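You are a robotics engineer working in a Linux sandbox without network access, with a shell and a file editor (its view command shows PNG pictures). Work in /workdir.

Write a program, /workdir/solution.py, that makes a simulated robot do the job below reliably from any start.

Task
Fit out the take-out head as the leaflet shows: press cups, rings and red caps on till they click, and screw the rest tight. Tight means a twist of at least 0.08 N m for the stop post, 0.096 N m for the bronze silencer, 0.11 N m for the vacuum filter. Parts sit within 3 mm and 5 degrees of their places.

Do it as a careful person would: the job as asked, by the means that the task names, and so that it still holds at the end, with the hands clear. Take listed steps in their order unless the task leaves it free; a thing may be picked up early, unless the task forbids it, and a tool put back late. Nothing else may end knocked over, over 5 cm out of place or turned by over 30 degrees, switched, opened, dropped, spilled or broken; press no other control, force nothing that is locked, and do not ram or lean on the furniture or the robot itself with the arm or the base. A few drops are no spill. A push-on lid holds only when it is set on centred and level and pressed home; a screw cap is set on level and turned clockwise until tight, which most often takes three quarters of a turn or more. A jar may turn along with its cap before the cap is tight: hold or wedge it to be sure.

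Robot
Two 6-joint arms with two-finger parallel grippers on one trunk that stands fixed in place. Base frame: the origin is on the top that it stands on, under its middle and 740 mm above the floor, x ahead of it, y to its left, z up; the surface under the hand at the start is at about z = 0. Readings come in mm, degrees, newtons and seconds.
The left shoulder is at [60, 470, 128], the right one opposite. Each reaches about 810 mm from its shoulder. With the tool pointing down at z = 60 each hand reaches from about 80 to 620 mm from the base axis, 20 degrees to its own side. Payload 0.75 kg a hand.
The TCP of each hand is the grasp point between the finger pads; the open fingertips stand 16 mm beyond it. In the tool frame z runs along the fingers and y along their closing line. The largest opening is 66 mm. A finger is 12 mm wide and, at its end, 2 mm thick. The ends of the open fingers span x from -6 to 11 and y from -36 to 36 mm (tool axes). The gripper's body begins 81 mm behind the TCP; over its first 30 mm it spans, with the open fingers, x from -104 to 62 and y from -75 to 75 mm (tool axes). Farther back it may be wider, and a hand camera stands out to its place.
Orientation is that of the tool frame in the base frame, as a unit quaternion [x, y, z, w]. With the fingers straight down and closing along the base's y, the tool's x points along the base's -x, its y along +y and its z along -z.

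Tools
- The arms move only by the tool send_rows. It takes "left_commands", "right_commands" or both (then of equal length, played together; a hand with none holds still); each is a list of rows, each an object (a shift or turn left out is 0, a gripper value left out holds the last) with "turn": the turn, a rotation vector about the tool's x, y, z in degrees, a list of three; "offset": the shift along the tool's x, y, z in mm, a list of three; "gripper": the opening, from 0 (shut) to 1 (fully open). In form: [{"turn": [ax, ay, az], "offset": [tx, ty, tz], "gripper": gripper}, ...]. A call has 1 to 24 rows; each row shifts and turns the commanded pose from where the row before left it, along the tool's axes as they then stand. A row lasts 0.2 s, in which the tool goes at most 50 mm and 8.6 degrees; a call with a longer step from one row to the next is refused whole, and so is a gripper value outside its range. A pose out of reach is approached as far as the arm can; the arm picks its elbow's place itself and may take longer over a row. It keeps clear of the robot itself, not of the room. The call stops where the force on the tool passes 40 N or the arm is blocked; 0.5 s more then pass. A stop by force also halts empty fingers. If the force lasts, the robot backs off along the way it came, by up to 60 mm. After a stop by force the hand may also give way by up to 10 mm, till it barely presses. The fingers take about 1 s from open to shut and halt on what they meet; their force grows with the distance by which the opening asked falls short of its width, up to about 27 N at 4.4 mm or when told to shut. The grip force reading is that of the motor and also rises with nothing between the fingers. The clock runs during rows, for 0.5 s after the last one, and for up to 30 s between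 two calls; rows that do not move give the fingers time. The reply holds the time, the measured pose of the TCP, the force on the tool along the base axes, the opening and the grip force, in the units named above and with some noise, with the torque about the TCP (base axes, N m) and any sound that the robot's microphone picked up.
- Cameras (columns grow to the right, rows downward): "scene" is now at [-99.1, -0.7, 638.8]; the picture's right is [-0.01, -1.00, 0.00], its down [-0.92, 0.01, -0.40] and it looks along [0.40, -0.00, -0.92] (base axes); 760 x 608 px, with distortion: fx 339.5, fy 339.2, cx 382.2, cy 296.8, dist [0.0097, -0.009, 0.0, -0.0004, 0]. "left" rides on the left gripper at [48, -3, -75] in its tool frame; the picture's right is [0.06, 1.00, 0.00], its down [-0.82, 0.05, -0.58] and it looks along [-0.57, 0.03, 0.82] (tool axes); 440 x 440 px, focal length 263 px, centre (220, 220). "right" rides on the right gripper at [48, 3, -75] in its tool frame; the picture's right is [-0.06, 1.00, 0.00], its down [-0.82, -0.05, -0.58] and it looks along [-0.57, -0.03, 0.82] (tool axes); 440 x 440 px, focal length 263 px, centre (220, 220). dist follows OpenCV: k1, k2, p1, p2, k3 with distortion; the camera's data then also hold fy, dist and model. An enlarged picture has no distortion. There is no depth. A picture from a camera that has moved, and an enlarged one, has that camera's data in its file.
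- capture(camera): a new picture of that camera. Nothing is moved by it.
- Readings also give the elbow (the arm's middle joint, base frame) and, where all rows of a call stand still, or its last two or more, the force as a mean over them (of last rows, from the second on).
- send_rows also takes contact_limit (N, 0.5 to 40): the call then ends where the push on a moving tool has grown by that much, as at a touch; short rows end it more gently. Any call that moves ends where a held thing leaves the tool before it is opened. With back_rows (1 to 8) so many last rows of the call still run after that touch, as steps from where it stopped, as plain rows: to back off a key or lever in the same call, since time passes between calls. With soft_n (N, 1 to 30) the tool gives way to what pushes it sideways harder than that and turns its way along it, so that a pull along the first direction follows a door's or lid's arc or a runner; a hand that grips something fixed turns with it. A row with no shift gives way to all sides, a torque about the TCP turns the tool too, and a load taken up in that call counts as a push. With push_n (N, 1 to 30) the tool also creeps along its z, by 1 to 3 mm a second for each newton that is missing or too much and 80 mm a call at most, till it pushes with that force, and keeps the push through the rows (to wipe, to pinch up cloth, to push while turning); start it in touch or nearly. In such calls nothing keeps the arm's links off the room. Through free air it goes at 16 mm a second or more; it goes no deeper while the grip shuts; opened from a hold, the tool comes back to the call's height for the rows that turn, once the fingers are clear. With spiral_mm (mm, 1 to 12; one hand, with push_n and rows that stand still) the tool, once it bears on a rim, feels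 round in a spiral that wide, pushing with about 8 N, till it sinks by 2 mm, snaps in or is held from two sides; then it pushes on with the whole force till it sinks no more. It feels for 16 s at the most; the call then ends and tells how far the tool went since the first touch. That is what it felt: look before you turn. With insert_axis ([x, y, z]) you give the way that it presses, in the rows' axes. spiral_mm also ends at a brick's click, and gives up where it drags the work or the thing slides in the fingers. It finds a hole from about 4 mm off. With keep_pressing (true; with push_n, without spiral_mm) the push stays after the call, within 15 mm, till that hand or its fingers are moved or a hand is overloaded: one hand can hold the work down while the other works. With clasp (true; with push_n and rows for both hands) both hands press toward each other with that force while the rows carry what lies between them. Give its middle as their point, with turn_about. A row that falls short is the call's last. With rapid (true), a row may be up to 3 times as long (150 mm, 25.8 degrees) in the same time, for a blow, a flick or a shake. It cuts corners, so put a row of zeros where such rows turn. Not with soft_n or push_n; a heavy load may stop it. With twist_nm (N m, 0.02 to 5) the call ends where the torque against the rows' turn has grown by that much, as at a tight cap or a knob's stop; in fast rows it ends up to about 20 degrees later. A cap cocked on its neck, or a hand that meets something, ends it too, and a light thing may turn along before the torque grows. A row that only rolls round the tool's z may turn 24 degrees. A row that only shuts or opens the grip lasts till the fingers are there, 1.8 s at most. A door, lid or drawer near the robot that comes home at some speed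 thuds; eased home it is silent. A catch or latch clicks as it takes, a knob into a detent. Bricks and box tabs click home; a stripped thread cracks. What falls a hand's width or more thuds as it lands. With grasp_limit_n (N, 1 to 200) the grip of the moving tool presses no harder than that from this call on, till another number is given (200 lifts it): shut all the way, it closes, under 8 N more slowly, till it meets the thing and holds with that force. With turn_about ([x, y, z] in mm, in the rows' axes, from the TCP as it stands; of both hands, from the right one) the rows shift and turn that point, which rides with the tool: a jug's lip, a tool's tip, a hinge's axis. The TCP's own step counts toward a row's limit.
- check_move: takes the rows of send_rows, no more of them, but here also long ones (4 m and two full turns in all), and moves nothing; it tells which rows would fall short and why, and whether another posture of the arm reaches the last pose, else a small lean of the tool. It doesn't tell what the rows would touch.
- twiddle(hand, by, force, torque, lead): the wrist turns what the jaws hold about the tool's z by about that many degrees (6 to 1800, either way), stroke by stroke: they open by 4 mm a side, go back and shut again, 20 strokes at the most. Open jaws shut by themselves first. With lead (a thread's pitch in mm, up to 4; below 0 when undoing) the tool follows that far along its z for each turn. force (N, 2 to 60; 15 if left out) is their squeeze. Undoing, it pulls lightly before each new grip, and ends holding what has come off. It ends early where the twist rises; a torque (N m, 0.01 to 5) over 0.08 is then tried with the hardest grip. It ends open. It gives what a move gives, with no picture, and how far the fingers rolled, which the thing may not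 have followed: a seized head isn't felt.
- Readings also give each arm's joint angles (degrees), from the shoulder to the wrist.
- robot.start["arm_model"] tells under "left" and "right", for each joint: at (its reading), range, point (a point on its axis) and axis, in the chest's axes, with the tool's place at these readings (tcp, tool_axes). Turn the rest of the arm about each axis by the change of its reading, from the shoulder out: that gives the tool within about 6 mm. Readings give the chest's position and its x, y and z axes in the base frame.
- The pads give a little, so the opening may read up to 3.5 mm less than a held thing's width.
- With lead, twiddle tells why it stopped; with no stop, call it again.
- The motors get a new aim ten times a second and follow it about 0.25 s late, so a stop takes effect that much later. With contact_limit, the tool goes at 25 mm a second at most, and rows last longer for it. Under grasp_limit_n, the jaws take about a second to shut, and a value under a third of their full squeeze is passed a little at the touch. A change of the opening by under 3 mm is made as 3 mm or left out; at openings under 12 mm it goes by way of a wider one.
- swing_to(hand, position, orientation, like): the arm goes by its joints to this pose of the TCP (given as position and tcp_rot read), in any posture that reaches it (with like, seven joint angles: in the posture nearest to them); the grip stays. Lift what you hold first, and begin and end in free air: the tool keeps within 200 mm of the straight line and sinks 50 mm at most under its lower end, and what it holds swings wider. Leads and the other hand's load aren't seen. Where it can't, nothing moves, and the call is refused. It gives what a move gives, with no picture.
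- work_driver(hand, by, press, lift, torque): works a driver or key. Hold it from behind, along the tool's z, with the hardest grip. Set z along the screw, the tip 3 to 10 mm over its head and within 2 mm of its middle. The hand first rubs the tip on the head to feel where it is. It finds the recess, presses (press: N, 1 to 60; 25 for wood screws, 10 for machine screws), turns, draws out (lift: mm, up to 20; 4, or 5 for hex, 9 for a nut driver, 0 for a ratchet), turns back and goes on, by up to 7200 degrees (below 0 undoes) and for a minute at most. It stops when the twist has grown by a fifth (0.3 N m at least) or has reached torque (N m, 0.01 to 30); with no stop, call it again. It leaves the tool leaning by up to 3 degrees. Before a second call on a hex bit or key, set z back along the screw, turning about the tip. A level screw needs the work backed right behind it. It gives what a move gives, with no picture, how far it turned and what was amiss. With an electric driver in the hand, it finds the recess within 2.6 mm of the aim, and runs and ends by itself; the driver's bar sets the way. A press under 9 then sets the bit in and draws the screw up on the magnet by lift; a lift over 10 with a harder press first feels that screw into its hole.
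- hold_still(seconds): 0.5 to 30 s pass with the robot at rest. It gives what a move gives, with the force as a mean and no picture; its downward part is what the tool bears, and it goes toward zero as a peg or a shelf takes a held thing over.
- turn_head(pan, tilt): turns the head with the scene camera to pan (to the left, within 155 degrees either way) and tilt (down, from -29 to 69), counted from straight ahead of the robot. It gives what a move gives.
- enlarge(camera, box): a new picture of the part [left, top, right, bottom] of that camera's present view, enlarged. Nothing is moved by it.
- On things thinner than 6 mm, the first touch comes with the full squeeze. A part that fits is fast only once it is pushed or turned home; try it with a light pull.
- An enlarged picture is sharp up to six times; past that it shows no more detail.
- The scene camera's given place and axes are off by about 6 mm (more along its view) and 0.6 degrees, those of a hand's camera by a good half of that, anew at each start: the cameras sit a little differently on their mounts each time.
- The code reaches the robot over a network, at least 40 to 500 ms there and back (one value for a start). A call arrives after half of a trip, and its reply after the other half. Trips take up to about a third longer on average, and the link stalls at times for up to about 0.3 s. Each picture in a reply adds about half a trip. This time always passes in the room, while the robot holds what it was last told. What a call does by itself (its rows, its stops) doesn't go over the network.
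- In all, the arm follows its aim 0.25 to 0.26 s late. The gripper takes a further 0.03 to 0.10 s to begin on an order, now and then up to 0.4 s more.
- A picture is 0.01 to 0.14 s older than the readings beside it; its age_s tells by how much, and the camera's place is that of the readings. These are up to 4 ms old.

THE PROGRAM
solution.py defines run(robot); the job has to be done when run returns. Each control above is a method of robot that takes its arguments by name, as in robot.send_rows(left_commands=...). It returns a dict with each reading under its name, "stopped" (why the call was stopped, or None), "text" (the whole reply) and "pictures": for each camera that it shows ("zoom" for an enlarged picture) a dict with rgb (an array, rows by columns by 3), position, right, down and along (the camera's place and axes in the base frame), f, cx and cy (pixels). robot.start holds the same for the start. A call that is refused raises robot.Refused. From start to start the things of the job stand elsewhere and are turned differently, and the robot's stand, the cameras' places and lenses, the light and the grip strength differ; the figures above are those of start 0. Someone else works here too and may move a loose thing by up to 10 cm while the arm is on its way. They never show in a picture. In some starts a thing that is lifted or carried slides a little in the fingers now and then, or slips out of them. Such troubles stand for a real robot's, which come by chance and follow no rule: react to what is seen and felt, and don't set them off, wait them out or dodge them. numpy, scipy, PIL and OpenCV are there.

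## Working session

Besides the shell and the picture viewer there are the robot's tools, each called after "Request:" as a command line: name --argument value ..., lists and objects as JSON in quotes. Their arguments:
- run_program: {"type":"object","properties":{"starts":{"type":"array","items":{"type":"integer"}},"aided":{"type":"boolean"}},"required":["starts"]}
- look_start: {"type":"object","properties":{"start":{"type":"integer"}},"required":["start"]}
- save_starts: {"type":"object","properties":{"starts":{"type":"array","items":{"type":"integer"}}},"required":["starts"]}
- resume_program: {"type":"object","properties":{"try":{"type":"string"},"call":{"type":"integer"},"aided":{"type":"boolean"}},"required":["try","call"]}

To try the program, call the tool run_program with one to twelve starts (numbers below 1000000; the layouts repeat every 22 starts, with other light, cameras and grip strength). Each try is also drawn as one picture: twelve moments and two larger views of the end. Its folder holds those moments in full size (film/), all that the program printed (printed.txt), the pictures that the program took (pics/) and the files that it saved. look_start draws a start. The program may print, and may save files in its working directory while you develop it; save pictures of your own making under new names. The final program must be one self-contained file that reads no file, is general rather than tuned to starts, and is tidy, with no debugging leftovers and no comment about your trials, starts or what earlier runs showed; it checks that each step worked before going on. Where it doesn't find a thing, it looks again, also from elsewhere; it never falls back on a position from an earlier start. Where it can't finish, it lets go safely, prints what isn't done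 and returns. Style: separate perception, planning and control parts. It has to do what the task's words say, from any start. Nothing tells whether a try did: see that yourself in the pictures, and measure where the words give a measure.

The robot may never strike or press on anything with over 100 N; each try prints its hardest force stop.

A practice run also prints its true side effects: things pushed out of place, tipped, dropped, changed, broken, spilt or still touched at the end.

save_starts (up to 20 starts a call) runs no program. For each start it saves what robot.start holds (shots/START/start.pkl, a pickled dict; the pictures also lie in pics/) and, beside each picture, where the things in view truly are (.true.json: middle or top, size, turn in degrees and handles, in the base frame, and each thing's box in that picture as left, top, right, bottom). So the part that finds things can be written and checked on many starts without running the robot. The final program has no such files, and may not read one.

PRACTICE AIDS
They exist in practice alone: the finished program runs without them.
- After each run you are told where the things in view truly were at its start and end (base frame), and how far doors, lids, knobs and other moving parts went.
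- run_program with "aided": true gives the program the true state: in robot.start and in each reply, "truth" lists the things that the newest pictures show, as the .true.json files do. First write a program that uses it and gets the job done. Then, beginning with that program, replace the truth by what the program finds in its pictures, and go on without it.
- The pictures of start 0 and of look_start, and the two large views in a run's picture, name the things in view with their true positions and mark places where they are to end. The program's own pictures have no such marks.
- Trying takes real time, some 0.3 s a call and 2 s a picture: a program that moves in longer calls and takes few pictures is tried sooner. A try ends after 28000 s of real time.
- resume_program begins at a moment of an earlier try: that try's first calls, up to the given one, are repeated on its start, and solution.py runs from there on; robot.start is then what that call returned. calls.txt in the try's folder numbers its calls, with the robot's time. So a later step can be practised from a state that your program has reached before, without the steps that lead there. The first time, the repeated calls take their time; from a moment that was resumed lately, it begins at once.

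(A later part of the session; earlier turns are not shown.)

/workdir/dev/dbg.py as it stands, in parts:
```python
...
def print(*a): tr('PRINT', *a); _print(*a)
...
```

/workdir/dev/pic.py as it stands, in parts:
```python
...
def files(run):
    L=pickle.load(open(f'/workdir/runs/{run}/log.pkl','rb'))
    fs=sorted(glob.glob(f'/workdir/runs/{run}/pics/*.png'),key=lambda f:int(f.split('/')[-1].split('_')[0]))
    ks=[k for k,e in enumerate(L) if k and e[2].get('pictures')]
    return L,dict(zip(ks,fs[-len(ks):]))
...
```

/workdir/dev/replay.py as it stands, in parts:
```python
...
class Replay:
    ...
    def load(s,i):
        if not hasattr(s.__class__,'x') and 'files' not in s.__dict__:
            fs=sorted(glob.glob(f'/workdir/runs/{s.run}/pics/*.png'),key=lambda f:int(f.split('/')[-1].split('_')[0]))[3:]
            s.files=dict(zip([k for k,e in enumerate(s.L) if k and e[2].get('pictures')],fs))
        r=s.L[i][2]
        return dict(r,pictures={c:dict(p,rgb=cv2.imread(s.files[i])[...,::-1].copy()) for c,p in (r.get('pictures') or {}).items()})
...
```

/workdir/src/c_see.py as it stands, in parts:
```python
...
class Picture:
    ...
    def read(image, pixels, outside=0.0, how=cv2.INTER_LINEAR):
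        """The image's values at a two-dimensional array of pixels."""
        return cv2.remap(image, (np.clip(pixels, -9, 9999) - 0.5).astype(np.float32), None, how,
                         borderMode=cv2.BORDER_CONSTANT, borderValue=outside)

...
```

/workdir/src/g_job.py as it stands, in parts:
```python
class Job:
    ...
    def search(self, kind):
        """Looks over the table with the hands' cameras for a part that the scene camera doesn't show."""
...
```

```bash
cd /workdir; cat dev/t.sh; for s in 0 7 11 12 17 18 19 21; do echo "=== $s"; grep -n -E "FAULT|PRINT" runs/027_start$s/trace.txt | cut -c1-150 | awk '{printf "%s | ", $0} END {print ""}' | cut -c1-2200; done
```

```text
#!/bin/bash
# t.sh run pattern before after
grep -v "^      [a-z]*\((LY.*)\)\? q" runs/$1/trace.txt | grep -m${5:-1} -B$3 -A$4 -- "$2" | sed 's/ plate \[.*//; s/ drift.*//' | cut -c1-${W:-175}
=== 0
1:FAULTS {2: 'drop', 1: 'weak', 5: 'drop', 7: 'miss', 8: 'drop', 9: 'miss', 12: 'drop', 11: 'drop', 10: 'miss', 13: 'none'} | 130:FAULT weak | 138:PRINT Setback: the suction cup is not home | 183:FAULT drop at [126.86 120.8  134.42] | 185:PRINT Setback: the suction cup has slipped out of the fingers | 318:FAULT drop at [ 129.13 -251.95  134.16] | 321:PRINT Setback: the centring ring has slipped out of the fingers | 462:FAULT miss [-1.86 -3.36  0.  ] | 509:FAULT drop at [257.89 117.63 133.78] | 512:PRINT Setback: the blanking cap has slipped out of the fingers | 592:FAULT miss [3.33 1.96 0.  ] | 635:FAULT miss [ 3.77 -2.27  0.  ] | 652:PRINT Setback: the bronze silencer is not on its pin | 724:FAULT drop at [223.99 194.14 134.76] | 727:PRINT Setback: the vacuum filter has slipped out of the fingers | 818:FAULT drop at [217.4   67.29 134.69] | 820:PRINT Setback: the stop post has slipped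 out of the fingers | 889:PRINT Setback: the stop post is not between the fingers | 903:PRINT Setback: the stop post is not where it was | 913:PRINT Setback: the stop post is not where it was | 973:PRINT not done [] | 
=== 7
1:FAULTS {1: 'drop', 3: 'miss', 4: 'drop', 7: 'miss', 9: 'drop', 8: 'miss', 10: 'drop', 13: 'drop', 12: 'miss', 11: 'none'} | 101:FAULT drop at [221.35  38.3  130.27] | 103:PRINT Setback: the suction cup has slipped out of the fingers | 190:PRINT Setback: the plate is not where it was | 229:PRINT Setback: the plate is not where it was | 296:FAULT drop at [137.56 -83.78 135.88] | 298:PRINT Setback: the centring ring has slipped out of the fingers | 464:FAULT miss [ 1.35 -3.95  0.  ] | 521:FAULT miss [-2.49  1.61  0.  ] | 544:FAULT drop at [ 86.27 133.34 132.09] | 547:PRINT Setback: the blanking cap has slipped out of the fingers | 595:FAULT drop at [ 123.93 -120.16  136.03] | 598:PRINT Setback: the bronze silencer has slipped out of the fingers | 726:FAULT miss [-2.87 -2.52  0.  ] | 736:PRINT Setback: the stop post is not on its pin | 816:FAULT drop at [ 278.56 -277.06  135.19] | 819:PRINT Setback: the stop post has slipped out of the fingers | 853:PRINT Setback: the stop post is not where it was | 938:PRINT not done [] | 
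=== 11
1:FAULTS {2: 'drop', 1: 'miss', 7: 'drop', 5: 'miss', 9: 'drop', 8: 'miss', 10: 'drop', 11: 'drop', 12: 'miss', 13: 'hide'} | 147:FAULT miss [-1.46  2.95  0.  ] | 172:FAULT drop at [205.4  217.07 132.99] | 175:PRINT Setback: the suction cup has slipped out of the fingers | 300:PRINT Setback: the centring ring is not where it was | 364:FAULT miss [2.38 1.27 0.  ] | 447:FAULT drop at [290.48 -28.6  135.46] | 450:PRINT Setback: the centring ring has slipped out of the fingers | 549:FAULT miss [1.2  3.74 0.  ] | 587:FAULT drop at [172.43  83.68 134.37] | 589:PRINT Setback: the blanking cap has slipped out of the fingers | 666:FAULT drop at [ 100.21 -222.02  137.07] | 669:PRINT Setback: the bronze silencer has slipped out of the fingers | 732:FAULT drop at [179.87 172.76 132.95] | 735:PRINT Setback: the vacuum filter has slipped out of the fingers | 808:FAULT miss [ 4.26 -0.32  0.  ] | 825:PRINT Setback: the stop post is not on its pin | 884:FAULT hide | 1008:PRINT Setback: the stop post is not on its pin | 1068:PRINT not done [] | 
=== 12
1:FAULTS {2: 'drop', 0: 'miss', 4: 'drop', 7: 'weak', 9: 'drop', 8: 'miss', 10: 'drop', 11: 'drop', 13: 'miss', 12: 'hide'} | 97:FAULT miss [-0.69  3.48  0.  ] | 175:FAULT drop at [296.29 111.8  137.81] | 178:PRINT Setback: the suction cup has slipped out of the fingers | 319:FAULT drop at [ 193.09 -240.37  134.98] | 321:PRINT Setback: the centring ring has slipped out of the fingers | 372:PRINT Setback: the centring ring is not home | 489:FAULT weak | 502:PRINT Setback: the centring ring is not home | 565:FAULT miss [-1.61  2.46  0.  ] | 591:FAULT drop at [188.74  90.95 136.85] | 594:PRINT Setback: the blanking cap has slipped out of the fingers | 632:PRINT Setback: the blanking cap is not on its pin | 701:FAULT drop at [  54.18 -206.68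  136.19] | 704:PRINT Setback: the bronze silencer has slipped out of the fingers | 759:FAULT drop at [187.47 128.81 136.7 ] | 762:PRINT Setback: the vacuum filter has slipped out of the fingers | 802:FAULT hide | 893:FAULT miss [ 2.07 -1.51  0.  ] | 914:PRINT not done [] | 
=== 17
1:FAULTS {2: 'drop', 1: 'miss', 6: 'drop', 5: 'miss', 8: 'drop', 9: 'weak', 11: 'drop', 10: 'drop', 13: 'miss', 12: 'hide'} | 128:FAULT miss [-0.44  2.55  0.  ] | 164:FAULT drop at [120.04  55.39 134.72] | 166:PRINT Setback: the suction cup has slipped out of the fingers | 289:FAULT miss [3.73 1.73 0.  ] | 336:FAULT drop at [ 89.6  -50.86 134.54] | 339:PRINT Setback: the centring ring has slipped out of the fingers | 486:FAULT drop at [210.5   13.2  133.68] | 488:PRINT Setback: the blanking cap has slipped out of the fingers | 566:FAULT weak | 574:PRINT Setback: the blanking cap is not home | 609:FAULT drop at [ 163.41 -149.3   134.59] | 611:PRINT Setback: the bronze silencer has slipped out of the fingers | 641:PRINT Setback: no loose bronze silencer is to be seen | 669:PRINT Setback: no loose bronze silencer is to be seen | 697:PRINT Setback: no loose bronze silencer is to be seen | 726:PRINT Setback: no loose bronze silencer is to be seen | 757:PRINT Setback: the bronze silencer is not where it was | 787:PRINT Setback: no loose bronze silencer is to be seen | 788:PRINT GAVE UP bronze silencer | 800:FAULT drop at [193.88 140.59 135.75] | 803:PRINT Setback: the vacuum filter has slipped out of the fingers | 815:PRINT Setback: the vacuum filter is not where it was | 894:FAULT hide | 977:FAULT miss [2.64 0.87 0.  ] | 1000:PRINT not done ['bronze silencer'] | 
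=== 18
1:FAULTS {0: 'drop', 2: 'weak', 5: 'drop', 4: 'weak', 9: 'drop', 8: 'weak', 12: 'drop', 10: 'drop', 11: 'miss', 13: 'hide'} | 75:FAULT drop at [179.71 159.45 136.54] | 78:PRINT Setback: the suction cup has slipped out of the fingers | 120:PRINT Setback: the suction cup is not where it was | 235:FAULT weak | 240:PRINT Setback: the suction cup is not home | 330:FAULT weak | 343:PRINT Setback: the centring ring is not home | 385:FAULT drop at [115.93 -91.89 135.56] | 387:PRINT Setback: the centring ring has slipped out of the fingers | 437:PRINT Setback: the centring ring is not home | 580:FAULT weak | 587:PRINT Setback: the blanking cap is not home | 622:FAULT drop at [269.34 252.58 136.62] | 625:PRINT Setback: the blanking cap has slipped out of the fingers | 672:FAULT drop at [  88.23 -103.58  134.66] | 675:PRINT Setback: the bronze silencer has slipped out of the fingers | 737:FAULT miss [-1.41  3.37  0.  ] | 747:PRINT Setback: the vacuum filter is not on its pin | 756:PRINT Setback: there is no clear way for a hand | 764:PRINT Setback: there is no clear way for a hand | 772:PRINT Setback: there is no clear way for a hand | 780:PRINT Setback: there is no clear way for a hand | 788:PRINT Setback: there is no clear way for a hand | 796:PRINT Setback: there is no clear way for a hand | 797:PRINT GAVE UP vacuum filter | 810:FAULT drop at [143.15  70.51 138.85] | 812:PRINT Setback: the stop post has slipped out of the fingers | 870:FAULT hide | 894:PRINT Setback: no loose stop post is to be seen | 901:PRINT Setback: there is no clear way for a hand | 913:PRINT Setback: the stop post is not where it was | 921:PRINT Setback: there is no clear way for a hand | 930:PRINT Setback: the right arm was stopped: stopped in row 9 (right hand): the force on the tool passed its limit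 at 40 N (the readings are from aft | 938:PRINT Setback: there is no clear way for a hand | 945:PRINT Setback: there is no clear way for a hand | 946:PRINT GAVE UP stop post | 947:PRINT not done ['vacuum filter', 'stop post'] | 
=== 19
1:FAULTS {2: 'drop', 3: 'miss', 6: 'drop', 5: 'weak', 8: 'drop', 9: 'weak', 11: 'drop', 13: 'drop', 10: 'miss', 12: 'none'} | 132:FAULT drop at [162.05 346.83 132.01] | 135:PRINT Setback: the suction cup has slipped out of the fingers | 183:PRINT Setback: there is no clear way for a hand | 200:PRINT Setback: there is no clear way for a hand | 216:PRINT Setback: there is no clear way for a hand | 232:PRINT Setback: there is no clear way for a hand | 248:PRINT Setback: there is no clear way for a hand | 264:PRINT Setback: there is no clear way for a hand | 280:PRINT Setback: there is no clear way for a hand | 281:PRINT GAVE UP suction cup | 333:FAULT weak | 346:PRINT Setback: the centring ring is not home | 398:FAULT drop at [264.86 -97.26 133.47] | 400:PRINT Setback: the centring ring has slipped out of the fingers | 526:FAULT drop at [112.9  167.75 132.05] | 529:PRINT Setback: the blanking cap has slipped out of the fingers | 581:FAULT weak | 589:PRINT Setback: the blanking cap is not home | 632:FAULT miss [-0.55 -4.05  0.  ] | 664:FAULT drop at [196.19 124.41 135.74] | 666:PRINT Setback: the vacuum filter has slipped out of the fingers | 792:FAULT drop at [205.46 189.33 132.57] | 794:PRINT Setback: the stop post has slipped out of the fingers | 805:PRINT Setback: the stop post is not where it was | 845:PRINT not done ['suction cup'] | 
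=== 21
1:FAULTS {1: 'drop', 0: 'miss', 6: 'drop', 5: 'weak', 9: 'drop', 8: 'miss', 13: 'drop', 11: 'drop', 10: 'miss', 12: 'hide'} | 98:FAULT miss [ 2.12 -1.43  0.  ] | 139:FAULT drop at [211.84  65.1  135.02] | 141:PRINT Setback: the suction cup has slipped out of the fingers | 332:FAULT weak | 344:PRINT Setback: the centring ring is not home | 380:PRINT Setback: the centring ring is not where it was | 496:FAULT miss [ 3.99 -1.29  0.  ] | 534:FAULT drop at [261.21 177.41 135.94] | 537:PRINT Setback: the blanking cap has slipped out of the fingers | 628:FAULT miss [1.73 2.22 0.  ] | 645:PRINT Setback: the bronze silencer is not on its pin | 655:PRINT Setback: there is no clear way for a hand | 664:PRINT Setback: there is no clear way for a hand | 673:PRINT Setback: there is no clear way for a hand | 682:PRINT Setback: there is no clear way for a hand | 691:PRINT Setback: there is no clear way for a hand | 700:PRINT Setback: there is no clear way for a hand | 701:PRINT GAVE UP bronze silencer | 713:FAULT drop at [165.58  40.35 142.75] | 715:PRINT Setback: the vacuum filter has slipped out of the fingers | 737:PRINT Setback: the vacuum filter is not where it was | 759:PRINT Setback: the vacuum filter is not where it was | 781:PRINT Setback: the vacuum filter is not where it was | 803:PRINT Setback: the vacuum filter is not where it was | 825:PRINT Setback: the vacuum filter is not where it was | 940:PRINT Setback: the vacuum filter does not get to where it is needed | 941:PRINT GAVE UP vacuum filter | 943:FAULT hide | 1022:FAULT drop at [188.96 131.76 153.22] | 1025:PRINT Setback: the stop post has slipped out of the fingers | 1037:PRINT Setback: the stop post is not where it was | 1049:PRINT Setback: the stop post is not where it was | 1110:PRINT not done ['bronze silencer',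 'vacuum filter'] | 
```

```bash
cd /workdir; for s in 0 7 11 18 21; do echo "=== $s"; grep -v "^      [a-z]*\((LY.*)\)\? q" runs/027_start$s/trace.txt | grep -B20 "is not on its pin" | sed 's/ plate \[.*//; s/ drift.*//' | grep -E -A20 "FAULT miss|PRINT" | cut -c1-190 | head -24; done
```

```text
=== 0
FAULT miss [ 3.77 -2.27  0.  ]
   #756 settle miss [ 0.07 -0.5   0.3 ]
   #757 bear {'sink': 2.5} [ 0.86 -0.76  8.09] F [-2.4, -6.1, 2.5] w 19.4
   #758 bear {'sink': 2.5} [ 0.86 -0.66  8.09] F [-1.1, -6.4, 6.7] w 19.4
   #759 bear {'sink': 1.0, 'force': 2.0} [ 0.86 -0.66  8.09] F [-0.9, 0.0, 13.0] w 19.4
   #760 roll 301 roll -149 tz 0.09 z 67.2 w 19.4
   #763 roll -299 roll 150 tz -0.02 z 67.4 w 30.6
   #765 roll 300 roll -150 tz -0.03 z 67.8 w 0.0
   #767 roll -300 roll 150 tz -0.05 z 68.4 w 31.0
   #769 roll 300 roll -149 tz 0.04 z 68.5 w 0.0
   #771 roll -300 roll 149 tz -0.04 z 68.2 w 31.0
   #773 roll 300 roll -149 tz -0.02 z 68.3 w 0.0
   #775 roll -300 roll 149 tz -0.02 z 68.5 w 31.0
   #777 roll 300 roll -149 tz 0.08 z 68.2 w 0.0
   #779 roll -299 roll 149 tz -0.06 z 68.4 w 31.0
   #781 roll 299 roll -150 tz -0.03 z 68.4 w 0.0
   #785 sight_plate right True sup 0.69 len 273 m 341 w 1.00 step [-0.05  0.62 -0.23  0.21 -0.06  0.05]
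PRINT Setback: the bronze silencer is not on its pin
=== 7
FAULT miss [-2.87 -2.52  0.  ]
   #928 settle miss [ 0.1  -0.48  1.08]
   #929 bear {'sink': 2.5} [ 1.2  -0.95  7.93] F [0.5, -0.8, 9.8] w 17.6
   #930 bear {'sink': 2.5} [ 1.21 -0.85  7.93] F [-2.1, -7.5, 9.3] w 17.6
   #931 bear {'sink': 1.0, 'force': 2.0} [ 1.21 -0.65  7.93] F [0.6, -1.3, 14.5] w 17.6
#934 screw_again 
   #933 plan_stroke (np.int64(150), np.int64(-150))
   #935 plan_route n 22 clr 44 to [390.  72. 135. 150.   0.   0.]
   #937 settle miss [ 1.52 -0.61  0.84]
   #939 sight_plate right True sup 0.56 len 161 m 273 w 1.00 step [ 3.99  3.59 -0.04 -0.07  0.09 -3.92]
PRINT Setback: the stop post is not on its pin
=== 11
FAULT miss [ 4.26 -0.32  0.  ]
   #982 settle miss [-0.41  0.24  0.42]
   #983 bear {'sink': 2.5} [0.21 0.42 8.14] F [-0.6, 1.6, 10.8] w 17.5
   #984 bear {'sink': 2.5} [0.32 0.5  8.03] F [1.6, 3.7, 16.3] w 17.5
   #985 bear {'sink': 1.0, 'force': 2.0} [0.53 0.8  7.92] F [0.6, 2.4, 14.3] w 17.5
   #986 roll 301 roll -149 tz 0.15 z 67.8 w 17.5
   #989 roll -299 roll 150 tz -0.03 z 67.6 w 28.6
   #991 roll 300 roll -149 tz 0.06 z 68.1 w 0.0
   #993 roll -300 roll 149 tz 0.00 z 68.1 w 29.0
   #995 roll 300 roll -149 tz 0.04 z 67.8 w 0.0
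   #997 roll -299 roll 149 tz 0.02 z 67.7 w 29.0
   #999 roll 299 roll -149 tz -0.01 z 67.6 w 0.0
   #1001 roll -300 roll 150 tz 0.03 z 67.6 w 29.0
   #1003 roll 300 roll -149 tz 0.03 z 67.7 w 0.0
   #1005 roll -300 roll 149 tz 0.02 z 67.6 w 29.0
   #1007 roll 300 roll -149 tz 0.05 z 67.5 w 0.0
   #1011 sight_plate right True sup 0.62 len 233 m 318 w 1.00 step [-0.16  0.16  0.91  0.32  0.01 -0.01]
PRINT Setback: the stop post is not on its pin
--
   #1250 settle miss [-0.58 -2.69 -0.04]
   #1252 sight_held True foot [-1.15  0.02 27.97] pivot -0.6 sup 1.00 len 45 m 103 w 1.00 step [ 0. -0. -0. -0. -0.  0.]
   #1252 sight_plate left True sup 0.94 len 240 m 327 w 1.00 step [-0.15 -0.66  0.63 -0.15 -0.11  0.07]
   #1263 settle miss [0.18 0.34 0.49]
   #1264 sight_held True foot [-0.85 -0.03 27.09] pivot 0.4 sup 0.95 len 40 m 101 w 1.00 step [-0.   -0.   -0.   -0.01 -0.    0.  ]
=== 18
FAULT miss [-1.41  3.37  0.  ]
   #807 settle miss [-0.27 -0.34 -0.03]
   #808 bear {'sink': 2.5} [0.12 0.95 7.5 ] F [-3.8, 9.1, 2.7] w 27.6
   #809 bear {'sink': 2.5} [0.22 0.95 7.51] F [-3.7, 10.2, 5.8] w 27.6
   #810 bear {'sink': 1.0, 'force': 2.0} [0.21 0.85 7.51] F [-3.4, 9.5, 6.9] w 27.6
#813 screw_again 
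   #812 plan_stroke (np.int64(150), np.int64(-150))
   #814 plan_route n 22 clr 47 to [432. -71. 135. 150.   0.   0.]
   #816 settle miss [-0.09  0.66  1.28]
   #818 sight_plate left False sup 0.30 len 163 m 195 w 1.00 step [ 0.45  3.74 -0.87 -0.06 -0.18 -1.84]
PRINT Setback: the vacuum filter is not on its pin
=== 21
FAULT miss [1.73 2.22 0.  ]
   #737 settle miss [ 0.68 -0.78 -0.39]
   #738 bear {'sink': 2.5} [ 1.06 -0.26  7.83] F [-0.1, -0.2, 10.0] w 19.5
   #739 bear {'sink': 2.5} [ 1.24 -0.05  7.7 ] F [2.5, 1.7, 12.3] w 19.5
   #740 bear {'sink': 1.0, 'force': 2.0} [1.3  0.25 7.47] F [-1.4, -6.7, 9.6] w 19.5
   #741 roll 300 roll -149 tz 0.06 z 67.4 w 19.5
   #744 roll -300 roll 150 tz 0.07 z 67.3 w 31.5
   #746 roll 300 roll -149 tz -0.02 z 67.4 w 0.0
   #748 roll -300 roll 150 tz -0.04 z 67.6 w 31.0
   #750 roll 300 roll -149 tz 0.01 z 67.7 w 0.0
   #752 roll -300 roll 150 tz 0.03 z 67.6 w 31.0
   #754 roll 300 roll -150 tz 0.00 z 67.8 w 0.0
   #756 roll -300 roll 149 tz 0.01 z 67.8 w 31.0
   #758 roll 300 roll -149 tz 0.04 z 67.5 w 0.0
   #760 roll -300 roll 149 tz 0.04 z 67.4 w 31.0
   #762 roll 300 roll -150 tz 0.00 z 67.5 w 0.0
   #766 sight_plate right True sup 0.72 len 266 m 346 w 1.00 step [ 0.23  0.84  0.31  0.57 -0.18 -0.02]
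PRINT Setback: the bronze silencer is not on its pin
```

```bash
cd /workdir; sed -n 975,1010p runs/027_start11/trace.txt | sed 's/ plate \[.*//; s/ drift.*//' | cut -c1-190; echo; sed -n 612,634p runs/027_start12/trace.txt | sed 's/ plate \[.*//; s/ drift.*//' | cut -c1-190
```

```text
#1233 pick post q1.00 [312.   0.  21.]
   #1232 plan_route n 20 clr 44 to [230.   0. 230.   0.   0.   0.]
   #1234 reachable left roll 0 lean 0 place None clr 29.5 cost -9.3 rank 0
   #1235 plan_route n 20 clr 47 to [533. -62. 135.   0.   0.   0.]
   #1237 settle miss [-2.03  1.82  0.17]
   #1238 sight_around post q0.97 [312.1  -0.5  21.6] moved [ 0.1  -0.45  0.63] n=1
   #1241 settle miss [ 0.8   0.23 -1.23]
   #1242 sight_again post q0.97 [311.9  -0.2  22.2] sup 0.95 len 138 m 152 w 1.00 step [-0.21  0.24  0.56 -0.17  0.11  0.  ]
   #1244 settle miss [-0.59 -0.    0.8 ]
   #1245 sight_again post q0.97 [311.8  -0.1  22.5] sup 0.98 len 145 m 162 w 1.00 step [-0.13  0.06  0.28 -0.02 -0.05  0.  ]
   #1247 pick left w 17.5 held [-1.17 -0.   27.23] pivot 0
   #1247 plan_stroke (np.int64(150), np.int64(-150))
   #1248 plan_route n 21 clr 35 to [419. -66. 135. 150.   0.   0.]
   #1250 settle miss [-0.58 -2.69 -0.04]
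   #1252 sight_held True foot [-1.15  0.02 27.97] pivot -0.6 sup 1.00 len 45 m 103 w 1.00 step [ 0. -0. -0. -0. -0.  0.]
   #1252 sight_plate left True sup 0.94 len 240 m 327 w 1.00 step [-0.15 -0.66  0.63 -0.15 -0.11  0.07]
   #1263 settle miss [0.18 0.34 0.49]
   #1264 sight_held True foot [-0.85 -0.03 27.09] pivot 0.4 sup 0.95 len 40 m 101 w 1.00 step [-0.   -0.   -0.   -0.01 -0.    0.  ]
   #1265 bear {'sink': 2.5} [ 0.72 -0.46  9.36] F [0.2, -1.6, 10.4] w 17.5
   #1266 bear {'sink': 2.5} [ 0.86 -0.64  9.22] F [-0.6, 0.3, 11.3] w 17.5
   #1267 bear {'sink': 1.0, 'force': 2.0} [ 0.93 -0.91  9.27] F [1.6, -4.7, 15.5] w 17.5
   #1268 roll 300 roll -150 tz 0.06 z 68.1 w 17.5
   #1271 roll -300 roll 150 tz -0.03 z 68.0 w 28.6
   #1273 roll 300 roll -149 tz 0.03 z 67.6 w 0.0
   #1275 roll -300 roll 149 tz 0.01 z 67.7 w 29.0
   #1277 roll 300 roll -149 tz -0.01 z 67.7 w 0.0
   #1279 roll -300 roll 149 tz -0.04 z 67.6 w 29.0
   #1281 roll 300 roll -150 tz 0.00 z 67.5 w 0.0
   #1283 roll -300 roll 149 tz -0.01 z 67.6 w 29.0
   #1285 roll 300 roll -149 tz -0.04 z 67.5 w 0.0
   #1287 roll -300 roll 149 tz -0.06 z 67.4 w 29.0
   #1289 roll 300 roll -149 tz -0.04 z 67.2 w 0.0
   #1293 sight_plate left True sup 0.71 len 248 m 380 w 1.00 step [-0.27  0.56 -1.03  0.16  0.16 -0.02]
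PRINT Setback: the stop post is not on its pin
   #1294 plan_route n 31 clr 50 to [230.   0. 230.   0.   0.   0.]
   #1299 sight_plate scene True sup 0.96 len 1065 m 1556 w 1.00 step [ 0.23 -0.2   0.45 -0.01  0.22  0.19]

   #741 reachable left roll 0 lean 0 place None clr 13.5 cost -12.0 rank 0
   #741 plan_route n 11 clr 46 to [538. -75. 135.   0.   0.   0.]
   #743 settle miss [ 0.18 -1.24 -1.24]
   #745 sight_held True foot [ 0.23  0.06 21.45] pivot -1.8 sup 0.88 len 58 m 56 w 1.00 step [ 0.09  0.02 -0.27  0.13  0.45 -0.  ]
   #745 sight_plate left True sup 0.94 len 271 m 333 w 1.00 step [-0.41  1.18  1.42  0.21 -0.05  0.08]
   #756 settle miss [ 0.67 -1.56  1.78]
   #757 sight_held True foot [-0.72  0.23 24.72] pivot -8.2 sup 0.95 len 60 m 62 w 1.00 step [-0.05  0.02  0.09  0.06 -0.14  0.  ]
   #769 settle miss [0.52 0.   1.17]
   #770 sight_held True foot [-0.71  0.2  24.6 ] pivot -8.1 sup 0.81 len 46 m 53 w 1.00 step [-0.04 -0.    0.09 -0.03 -0.13  0.  ]
   #771 bear {'sink': 2.5} [1.16 1.4  8.32] F [-1.9, 10.5, 0.2] w 13.7
   #772 bear {'sink': 2.5} [1.28 0.21 6.81] F [0.4, -1.0, 7.1] w 13.7
   #773 bear {'sink': 2.5} [ 1.38 -0.5   6.39] F [1.9, -4.5, 9.1] w 13.7
   #774 bear {'sink': 1.0, 'force': 2.0} [ 1.48 -0.8   6.38] F [0.8, -2.2, 13.8] w 13.7
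   #775 bear {'sink': 1.0, 'force': 4.0} [ 1.48 -1.    6.28] F [0.3, -0.6, 15.0] w 13.7
   #776 bear {'sink': 1.0, 'force': 6.0} [ 1.48 -0.9   6.17] F [0.1, -0.9, 17.6] w 13.7
   #777 bear {'sink': 1.0, 'force': 8.0} [ 1.39 -0.79  6.17] F [-1.5, 1.6, 20.4] w 13.7
   #778 bear {'sink': 1.0, 'force': 10.0} [ 1.28 -0.39  4.37] F [2.0, -8.4, 25.7] w 14.0
   #779 bear {'sink': 1.0, 'force': 12.0} [1.07 0.12 3.48] F [0.1, -1.7, 25.1] w 14.0
   #780 bear {'sink': 1.0, 'force': 14.0} [ 0.34  2.27 -5.83] F [-0.6, 0.4, 22.8] w 14.4
   #785 sight_plate left True sup 0.80 len 348 m 337 w 1.00 step [ 0.15  0.26 -0.98  0.36  0.13  0.02]
PRINT Setback: the blanking cap is not on its pin
   #786 plan_route n 22 clr 49 to [230.   0. 230.   0.   0.   0.]
   #790 sight_plate scene True sup 0.97 len 760 m 1011 w 1.00 step [ 0.36  1.27  0.28  0.01  0.28 -0.65]
```

```bash
cd /workdir; cat dev/d3.py; python3 - <<'E'
import pickle
L=pickle.load(open('runs/027_start11/log.pkl','rb'))
for i in (1238,1245,1252,1264,1293,1299):
    r=L[i][2]
    print(i,L[i][0],[ (t) for t in r.get('truth',[]) if 'post' in str(t.get('name',t))])
E
sed -n 826,884p runs/027_start11/trace.txt | grep -E "pick|post|set_down" | cut -c1-170
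```

```text
# d3.py RUN a b : calls with truth of nearest part and plate
import pickle,sys,numpy as np
L=pickle.load(open(f'runs/{sys.argv[1]}/log.pkl','rb'))
for i in range(int(sys.argv[2]),int(sys.argv[3])+1):
    n,kw,r=L[i]
    if n!='send_rows': print(i,n); continue
    s='left' if 'left_commands' in kw else 'right'; c=kw[s+'_commands']
    T=r.get('truth',[]); P=[t for t in T if 'plate' in t['name']]; Q=[t for t in T if 'plate' not in t['name']]
    t=min(Q,key=lambda t:np.linalg.norm(np.array(t['centre'])-r[s+'_position'])) if Q else None
    print(i,r['t'],s[0],len(c),'G' if 'gripper' in c[0] else '',r[s+'_position'],'w',r[s+'_grip_width'],r[s+'_grip_force'],'F',r[s+'_force'],t and (t['name'].split()[1],t['centre'],t['tilt']),P and (P[0]['centre'],P[0]['yaw']),(r['stopped'] or '')[:40])
1238 capture [{'name': 'stop post', 'centre': [218.0, -159.0, 53.0], 'size': [19.0, 19.0, 42.0], 'yaw': 114.0, 'tilt': 0, 'foot_top_z': [32.0, 74.0]}, {'name': 'stop post', 'centre': [314.0, 0.0, 21.0], 'size': [19.0, 19.0, 42.0], 'yaw': 140.0, 'tilt': 180, 'foot_top_z': [0.0, 42.0]}]
1245 enlarge [{'name': 'stop post', 'centre': [218.0, -159.0, 53.0], 'size': [19.0, 19.0, 42.0], 'yaw': 114.0, 'tilt': 0, 'foot_top_z': [32.0, 74.0]}, {'name': 'stop post', 'centre': [314.0, 0.0, 21.0], 'size': [19.0, 19.0, 42.0], 'yaw': 140.0, 'tilt': 180, 'foot_top_z': [0.0, 42.0]}]
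1252 enlarge [{'name': 'stop post', 'centre': [218.0, -159.0, 53.0], 'size': [19.0, 19.0, 42.0], 'yaw': 114.0, 'tilt': 0, 'foot_top_z': [32.0, 74.0]}, {'name': 'stop post', 'centre': [231.0, 86.0, 94.0], 'size': [19.0, 19.0, 42.0], 'yaw': -74.0, 'tilt': 180, 'foot_top_z': [73.0, 115.0]}]
1264 enlarge [{'name': 'stop post', 'centre': [218.0, -159.0, 53.0], 'size': [19.0, 19.0, 42.0], 'yaw': 114.0, 'tilt': 0, 'foot_top_z': [32.0, 74.0]}, {'name': 'stop post', 'centre': [231.0, 88.0, 62.0], 'size': [19.0, 19.0, 42.0], 'yaw': -74.0, 'tilt': 180, 'foot_top_z': [41.0, 83.0]}]
1293 enlarge [{'name': 'stop post', 'centre': [218.0, -159.0, 53.0], 'size': [19.0, 19.0, 42.0], 'yaw': 114.0, 'tilt': 0, 'foot_top_z': [32.0, 74.0]}, {'name': 'stop post', 'centre': [288.0, 74.0, 10.0], 'size': [19.0, 19.0, 42.0], 'yaw': -152.0, 'tilt': 90, 'foot_top_z': [-3.0, 22.0]}]
1299 enlarge [{'name': 'stop post', 'centre': [218.0, -159.0, 53.0], 'size': [19.0, 19.0, 42.0], 'yaw': 114.0, 'tilt': 0, 'foot_top_z': [32.0, 74.0]}, {'name': 'stop post', 'centre': [288.0, 74.0, 10.0], 'size': [19.0, 19.0, 42.0], 'yaw': -152.0, 'tilt': 90, 'foot_top_z': [-3.0, 22.0]}]
      post q1.00 [ -1.3 242.2  20.6]
      post(LY 0.0) q1.00 [ 328.8 -133.5    9.3]
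#1017 fit =========== stop post (36, -124) t=1562
#1017 pick post q1.00 [ -1.3 242.2  20.6]
   #1023 sight_around post q0.98 [ -2.7 240.2  21.4] moved [-1.39 -1.99  0.77] n=2
   #1031 sight_again post q0.98 [ -2.7 240.7  22. ] sup 0.99 len 143 m 211 w 1.00 step [ 0.04  0.52  0.65 -0.07  0.09 -0.  ]
   #1033 pick left w 17.5 held [ 0.39  0.   27.95] pivot 0
#1034 set_down left for right
   #1046 set_down post q1.00 [312.   0.  21.]
#1047 pick post q1.00 [312.   0.  21.]
   #1055 sight_around post q1.00 [313.8  -1.9  19.7] moved [ 1.83 -1.9  -1.3 ] n=2
   #1057 sight_again post q1.00 [313.6  -2.1  20.7] sup 1.00 len 146 m 213 w 1.00 step [-0.24 -0.18  0.95  0.11  0.    0.  ]
   #1059 pick right w 17.5 held [ 0.17  0.   26.91] pivot 0
```

```bash
cd /workdir; sed -n 591,616p runs/027_start12/trace.txt | sed 's/ plate \[.*//; s/ drift.*//' | cut -c1-190; python3 - <<'E'
import pickle
L=pickle.load(open('runs/027_start12/log.pkl','rb'))
for i in (730,735,738,745,757,770,785):
    r=L[i][2]
    print(i,L[i][0],[ (t) for t in r.get('truth',[]) if 'cap' in str(t.get('name',t))])
E
```

```text
FAULT drop at [188.74  90.95 136.85]
      >> #718 ['heard: thud']
   #721 settle miss [ 0.88 -0.43 -1.53]
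PRINT Setback: the blanking cap has slipped out of the fingers
   #725 plan_route n 22 clr 55 to [230.   0. 230.   0.   0.   0.]
   #729 sight_plate scene True sup 0.98 len 770 m 1019 w 1.00 step [ 0.37 -0.58  0.31  0.01  0.31 -0.64]
   #729 survey
      cap q0.73 [179.1  64.8  10. ]
      silencer q1.00 [  20.6 -244.4   19. ]
      filter q1.00 [158.9 282.3  19.9]
      post q1.00 [ 72.7 186.3  20.6]
      post q0.94 [ 24.3 168.1  20.7]
#730 fit =========== blanking cap (36, 22) t=1405
#730 pick cap q0.73 [179.1  64.8  10. ]
   #730 reachable left roll -75 lean 0 place None clr 6.5 cost -2.5 rank 0
   #731 plan_route n 22 clr 65 to [423. -74. 135. -75.   0.  -0.]
   #733 settle miss [-0.19  1.03  2.31]
   #734 sight_around cap q1.00 [176.4  65.   10.4] moved [-2.69  0.18  0.44] n=5
   #737 settle miss [ 0.02  0.25 -0.4 ]
   #738 sight_again cap q1.00 [176.4  65.3  11.2] sup 0.99 len 86 m 64 w 1.00 step [ 0.06  0.35  0.74  0.   -0.08  0.  ]
   #740 pick left w 13.7 held [ 0.45  0.   20.46] pivot -0
   #741 reachable left roll 0 lean 0 place None clr 13.5 cost -12.0 rank 0
   #741 plan_route n 11 clr 46 to [538. -75. 135.   0.   0.   0.]
   #743 settle miss [ 0.18 -1.24 -1.24]
   #745 sight_held True foot [ 0.23  0.06 21.45] pivot -1.8 sup 0.88 len 58 m 56 w 1.00 step [ 0.09  0.02 -0.27  0.13  0.45 -0.  ]
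   #745 sight_plate left True sup 0.94 len 271 m 333 w 1.00 step [-0.41  1.18  1.42  0.21 -0.05  0.08]
730 check_move [{'name': 'blanking cap', 'centre': [220.0, -89.0, 42.0], 'size': [15.0, 15.0, 20.0], 'yaw': -61.0, 'tilt': 0, 'foot_top_z': [32.0, 52.0]}, {'name': 'blanking cap', 'centre': [179.0, 65.0, 10.0], 'size': [15.0, 15.0, 20.0], 'yaw': 52.0, 'tilt': 180, 'foot_top_z': [0.0, 20.0]}]
735 send_rows [{'name': 'blanking cap', 'centre': [220.0, -89.0, 42.0], 'size': [15.0, 15.0, 20.0], 'yaw': -61.0, 'tilt': 0, 'foot_top_z': [32.0, 52.0]}, {'name': 'blanking cap', 'centre': [179.0, 65.0, 10.0], 'size': [15.0, 15.0, 20.0], 'yaw': 52.0, 'tilt': 180, 'foot_top_z': [0.0, 20.0]}]
738 enlarge [{'name': 'blanking cap', 'centre': [220.0, -89.0, 42.0], 'size': [15.0, 15.0, 20.0], 'yaw': -61.0, 'tilt': 0, 'foot_top_z': [32.0, 52.0]}, {'name': 'blanking cap', 'centre': [179.0, 65.0, 10.0], 'size': [15.0, 15.0, 20.0], 'yaw': 52.0, 'tilt': 180, 'foot_top_z': [0.0, 20.0]}]
745 enlarge [{'name': 'blanking cap', 'centre': [220.0, -89.0, 42.0], 'size': [15.0, 15.0, 20.0], 'yaw': -61.0, 'tilt': 0, 'foot_top_z': [32.0, 52.0]}, {'name': 'blanking cap', 'centre': [201.0, -51.0, 85.0], 'size': [15.0, 15.0, 20.0], 'yaw': 125.0, 'tilt': 180, 'foot_top_z': [75.0, 95.0]}]
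757 enlarge [{'name': 'blanking cap', 'centre': [220.0, -89.0, 42.0], 'size': [15.0, 15.0, 20.0], 'yaw': -61.0, 'tilt': 0, 'foot_top_z': [32.0, 52.0]}, {'name': 'blanking cap', 'centre': [200.0, -51.0, 56.0], 'size': [15.0, 15.0, 20.0], 'yaw': 126.0, 'tilt': 179, 'foot_top_z': [46.0, 67.0]}]
770 enlarge [{'name': 'blanking cap', 'centre': [220.0, -89.0, 42.0], 'size': [15.0, 15.0, 20.0], 'yaw': -61.0, 'tilt': 0, 'foot_top_z': [32.0, 52.0]}, {'name': 'blanking cap', 'centre': [199.0, -46.0, 59.0], 'size': [15.0, 15.0, 20.0], 'yaw': 126.0, 'tilt': 171, 'foot_top_z': [48.0, 71.0]}]
785 enlarge [{'name': 'blanking cap', 'centre': [220.0, -89.0, 42.0], 'size': [15.0, 15.0, 20.0], 'yaw': -61.0, 'tilt': 0, 'foot_top_z': [32.0, 52.0]}, {'name': 'blanking cap', 'centre': [202.0, -30.0, 39.0], 'size': [15.0, 15.0, 20.0], 'yaw': -168.0, 'tilt': 90, 'foot_top_z': [31.0, 48.0]}]
```

```bash
cd /workdir; cat > dev/e1.py <<'E'
import glob,re,sys,collections
H=collections.defaultdict(list)
for f in sorted(sum([glob.glob(f'runs/{p}*/trace.txt') for p in sys.argv[1:]],[])):
    L=open(f).read().split('\n'); kind=None; fault=False
    for i,l in enumerate(L):
        m=re.search(r'=========== (\w+ \w+)',l)
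        if m: kind=m.group(1); fault=False; first=True; hs=[]
        if 'FAULT miss' in l: fault=True
        if kind and kind.split()[1] in('post','filter','silencer') and " bear " in l and first:
            v=[float(x) for x in re.search(r'\} \[(.*?)\]',l).group(1).split()]; hs.append(v[2])
            if "'force'" in l:
                first=False; H[kind].append((v[2],'F' if fault else '',f.split('/')[1],hs))
for k,v in H.items():
    print(k,' '.join('%.1f%s'%x[:2] for x in sorted(v)))
    for x in sorted(v)[-6:]: print('    ',x)
E
python3 dev/e1.py 023 027
```

```text
bronze silencer 3.0 3.1 3.4 3.4 3.5 3.5 3.7 3.8 3.8 3.8 3.8 3.9 3.9 3.9 3.9 3.9 4.3 4.3 7.5F 7.9F 8.1F
     (3.93, '', '027_start0', [1.66, 0.67, 0.67, 7.15, 4.73, 3.95, 3.95, 3.93])
     (4.28, '', '027_start7', [6.75, 4.28, 4.28, 4.28])
     (4.3, '', '023_start1', [7.28, 4.48, 4.3, 4.3])
     (7.47, 'F', '027_start21', [7.83, 7.7, 7.47])
     (7.93, 'F', '027_start19', [7.94, 7.94, 7.93])
     (8.09, 'F', '027_start0', [8.09, 8.09, 8.09])
vacuum filter 4.5 4.5 4.6 4.6 4.7 4.7 4.8 4.9 4.9 4.9 5.0 5.0 5.1 5.1 5.2 5.2 5.4 5.4 5.6 7.5F
     (5.2, '', '027_start6', [6.85, 5.2, 5.2, 5.2])
     (5.22, '', '023_start14', [6.02, 5.22, 5.22, 5.22])
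     (5.37, '', '023_start1', [5.35, 5.35, 5.37])
     (5.38, '', '023_start3', [7.3, 5.38, 5.38, 5.38])
     (5.56, '', '023_start16', [6.31, 5.53, 5.53, 5.56])
     (7.51, 'F', '027_start18', [7.5, 7.51, 7.51])
stop post 2.4 2.5 2.5 2.6 2.6 2.7 2.8 2.8 2.8 2.8 2.8 2.9 3.0 3.0 3.0 3.0 3.0 3.1 3.1 3.1 3.1 3.1 3.1 3.1 3.2 3.2 3.2 3.3 3.3 3.3 3.4 3.4 3.5 3.6 3.6 3.7 5.4 6.4 6.8 7.1F 7.6F 7.9F 7.9F 9.3
     (6.76, '', '023_start5', [2.22, 0.53, 0.03, 7.36, 7.16, 6.76])
     (7.08, 'F', '027_start12', [7.12, 7.0, 7.08])
     (7.63, 'F', '027_start17', [7.73, 7.74, 7.63])
     (7.92, 'F', '027_start11', [0.52, 0.03, 8.14, 8.03, 7.92])
     (7.93, 'F', '027_start7', [3.38, 0.96, 0.66, 7.93, 7.93, 7.93])
     (9.27, '', '027_start11', [2.97, 0.98, -0.31, -0.51, 2.58, 0.9, 0.7, 2.87, 1.37, 0.97, 9.36, 9.22, 9.27])
```

```bash
cd /workdir; cat dev/pic.py; ls runs/027_start11/pics | head -5; python3 - <<'E'
import pickle,glob
import numpy as np
for s in (0,6,7,11,12,15,17,18,19,21):
    L=pickle.load(open(f'runs/027_start{s}/log.pkl','rb'))
    seen={}
    for i,(n,kw,r) in enumerate(L):
        if n=='enlarge' and kw['camera']!='scene':
            p=np.array(r[kw['camera']+'_position']) if kw['camera']+'_position' in r else None
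            for t in r.get('truth',[]):
                if t.get('tilt',0)>170 and t['centre'][2]<30: seen.setdefault(t['name'],[]).append(i)
    print(s,seen)
E
```

```text
# pic.py RUN call... : montage of the pictures of these calls -> v/a.png
import sys,glob,pickle,cv2,numpy as np
def files(run):
    L=pickle.load(open(f'/workdir/runs/{run}/log.pkl','rb'))
    fs=sorted(glob.glob(f'/workdir/runs/{run}/pics/*.png'),key=lambda f:int(f.split('/')[-1].split('_')[0]))
    ks=[k for k,e in enumerate(L) if k and e[2].get('pictures')]
    return L,dict(zip(ks,fs[-len(ks):]))
if __name__=='__main__':
    L,F=files(sys.argv[1]); ims=[cv2.resize(cv2.imread(F[int(k)]),(500,500)) for k in sys.argv[2:]]
    while len(ims)%3 and len(ims)>3: ims.append(ims[0]*0)
    cv2.imwrite('/workdir/v/a.png',np.vstack([np.hstack(ims[i:i+3]) for i in range(0,len(ims),3)]))
000_left.json
000_left.png
000_right.json
000_right.png
000_scene.json
0 {}
6 {}
7 {}
11 {'suction cup': [194, 207, 214, 226, 238, 240, 250, 258], 'stop post': [1213, 1216, 1242, 1245]}
12 {'centring ring': [393, 406], 'blanking cap': [723, 738]}
15 {}
17 {'vacuum filter': [1029, 1057]}
18 {'centring ring': [397, 414]}
19 {}
21 {}
```

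```bash
cd /workdir; python3 - <<'E'
import sys; sys.path.insert(0,'dev')
from pic import *
ims=[]
for run,ks in (('027_start11',[1245,1057,207]),('027_start12',[738,None]),('027_start17',[1029])):
    L,F=files(run)
    for k in ks:
        if k is None:
            k=[i for i,(n,kw,r) in enumerate(L) if n=='enlarge' and 540<i<720 and kw['camera']!='scene'][1]
        ims.append(cv2.resize(cv2.imread(F[k]),(450,450)))
cv2.imwrite('v/a.png',np.vstack([np.hstack(ims[:3]),np.hstack(ims[3:])]))
E
```

```text
(no output)
```

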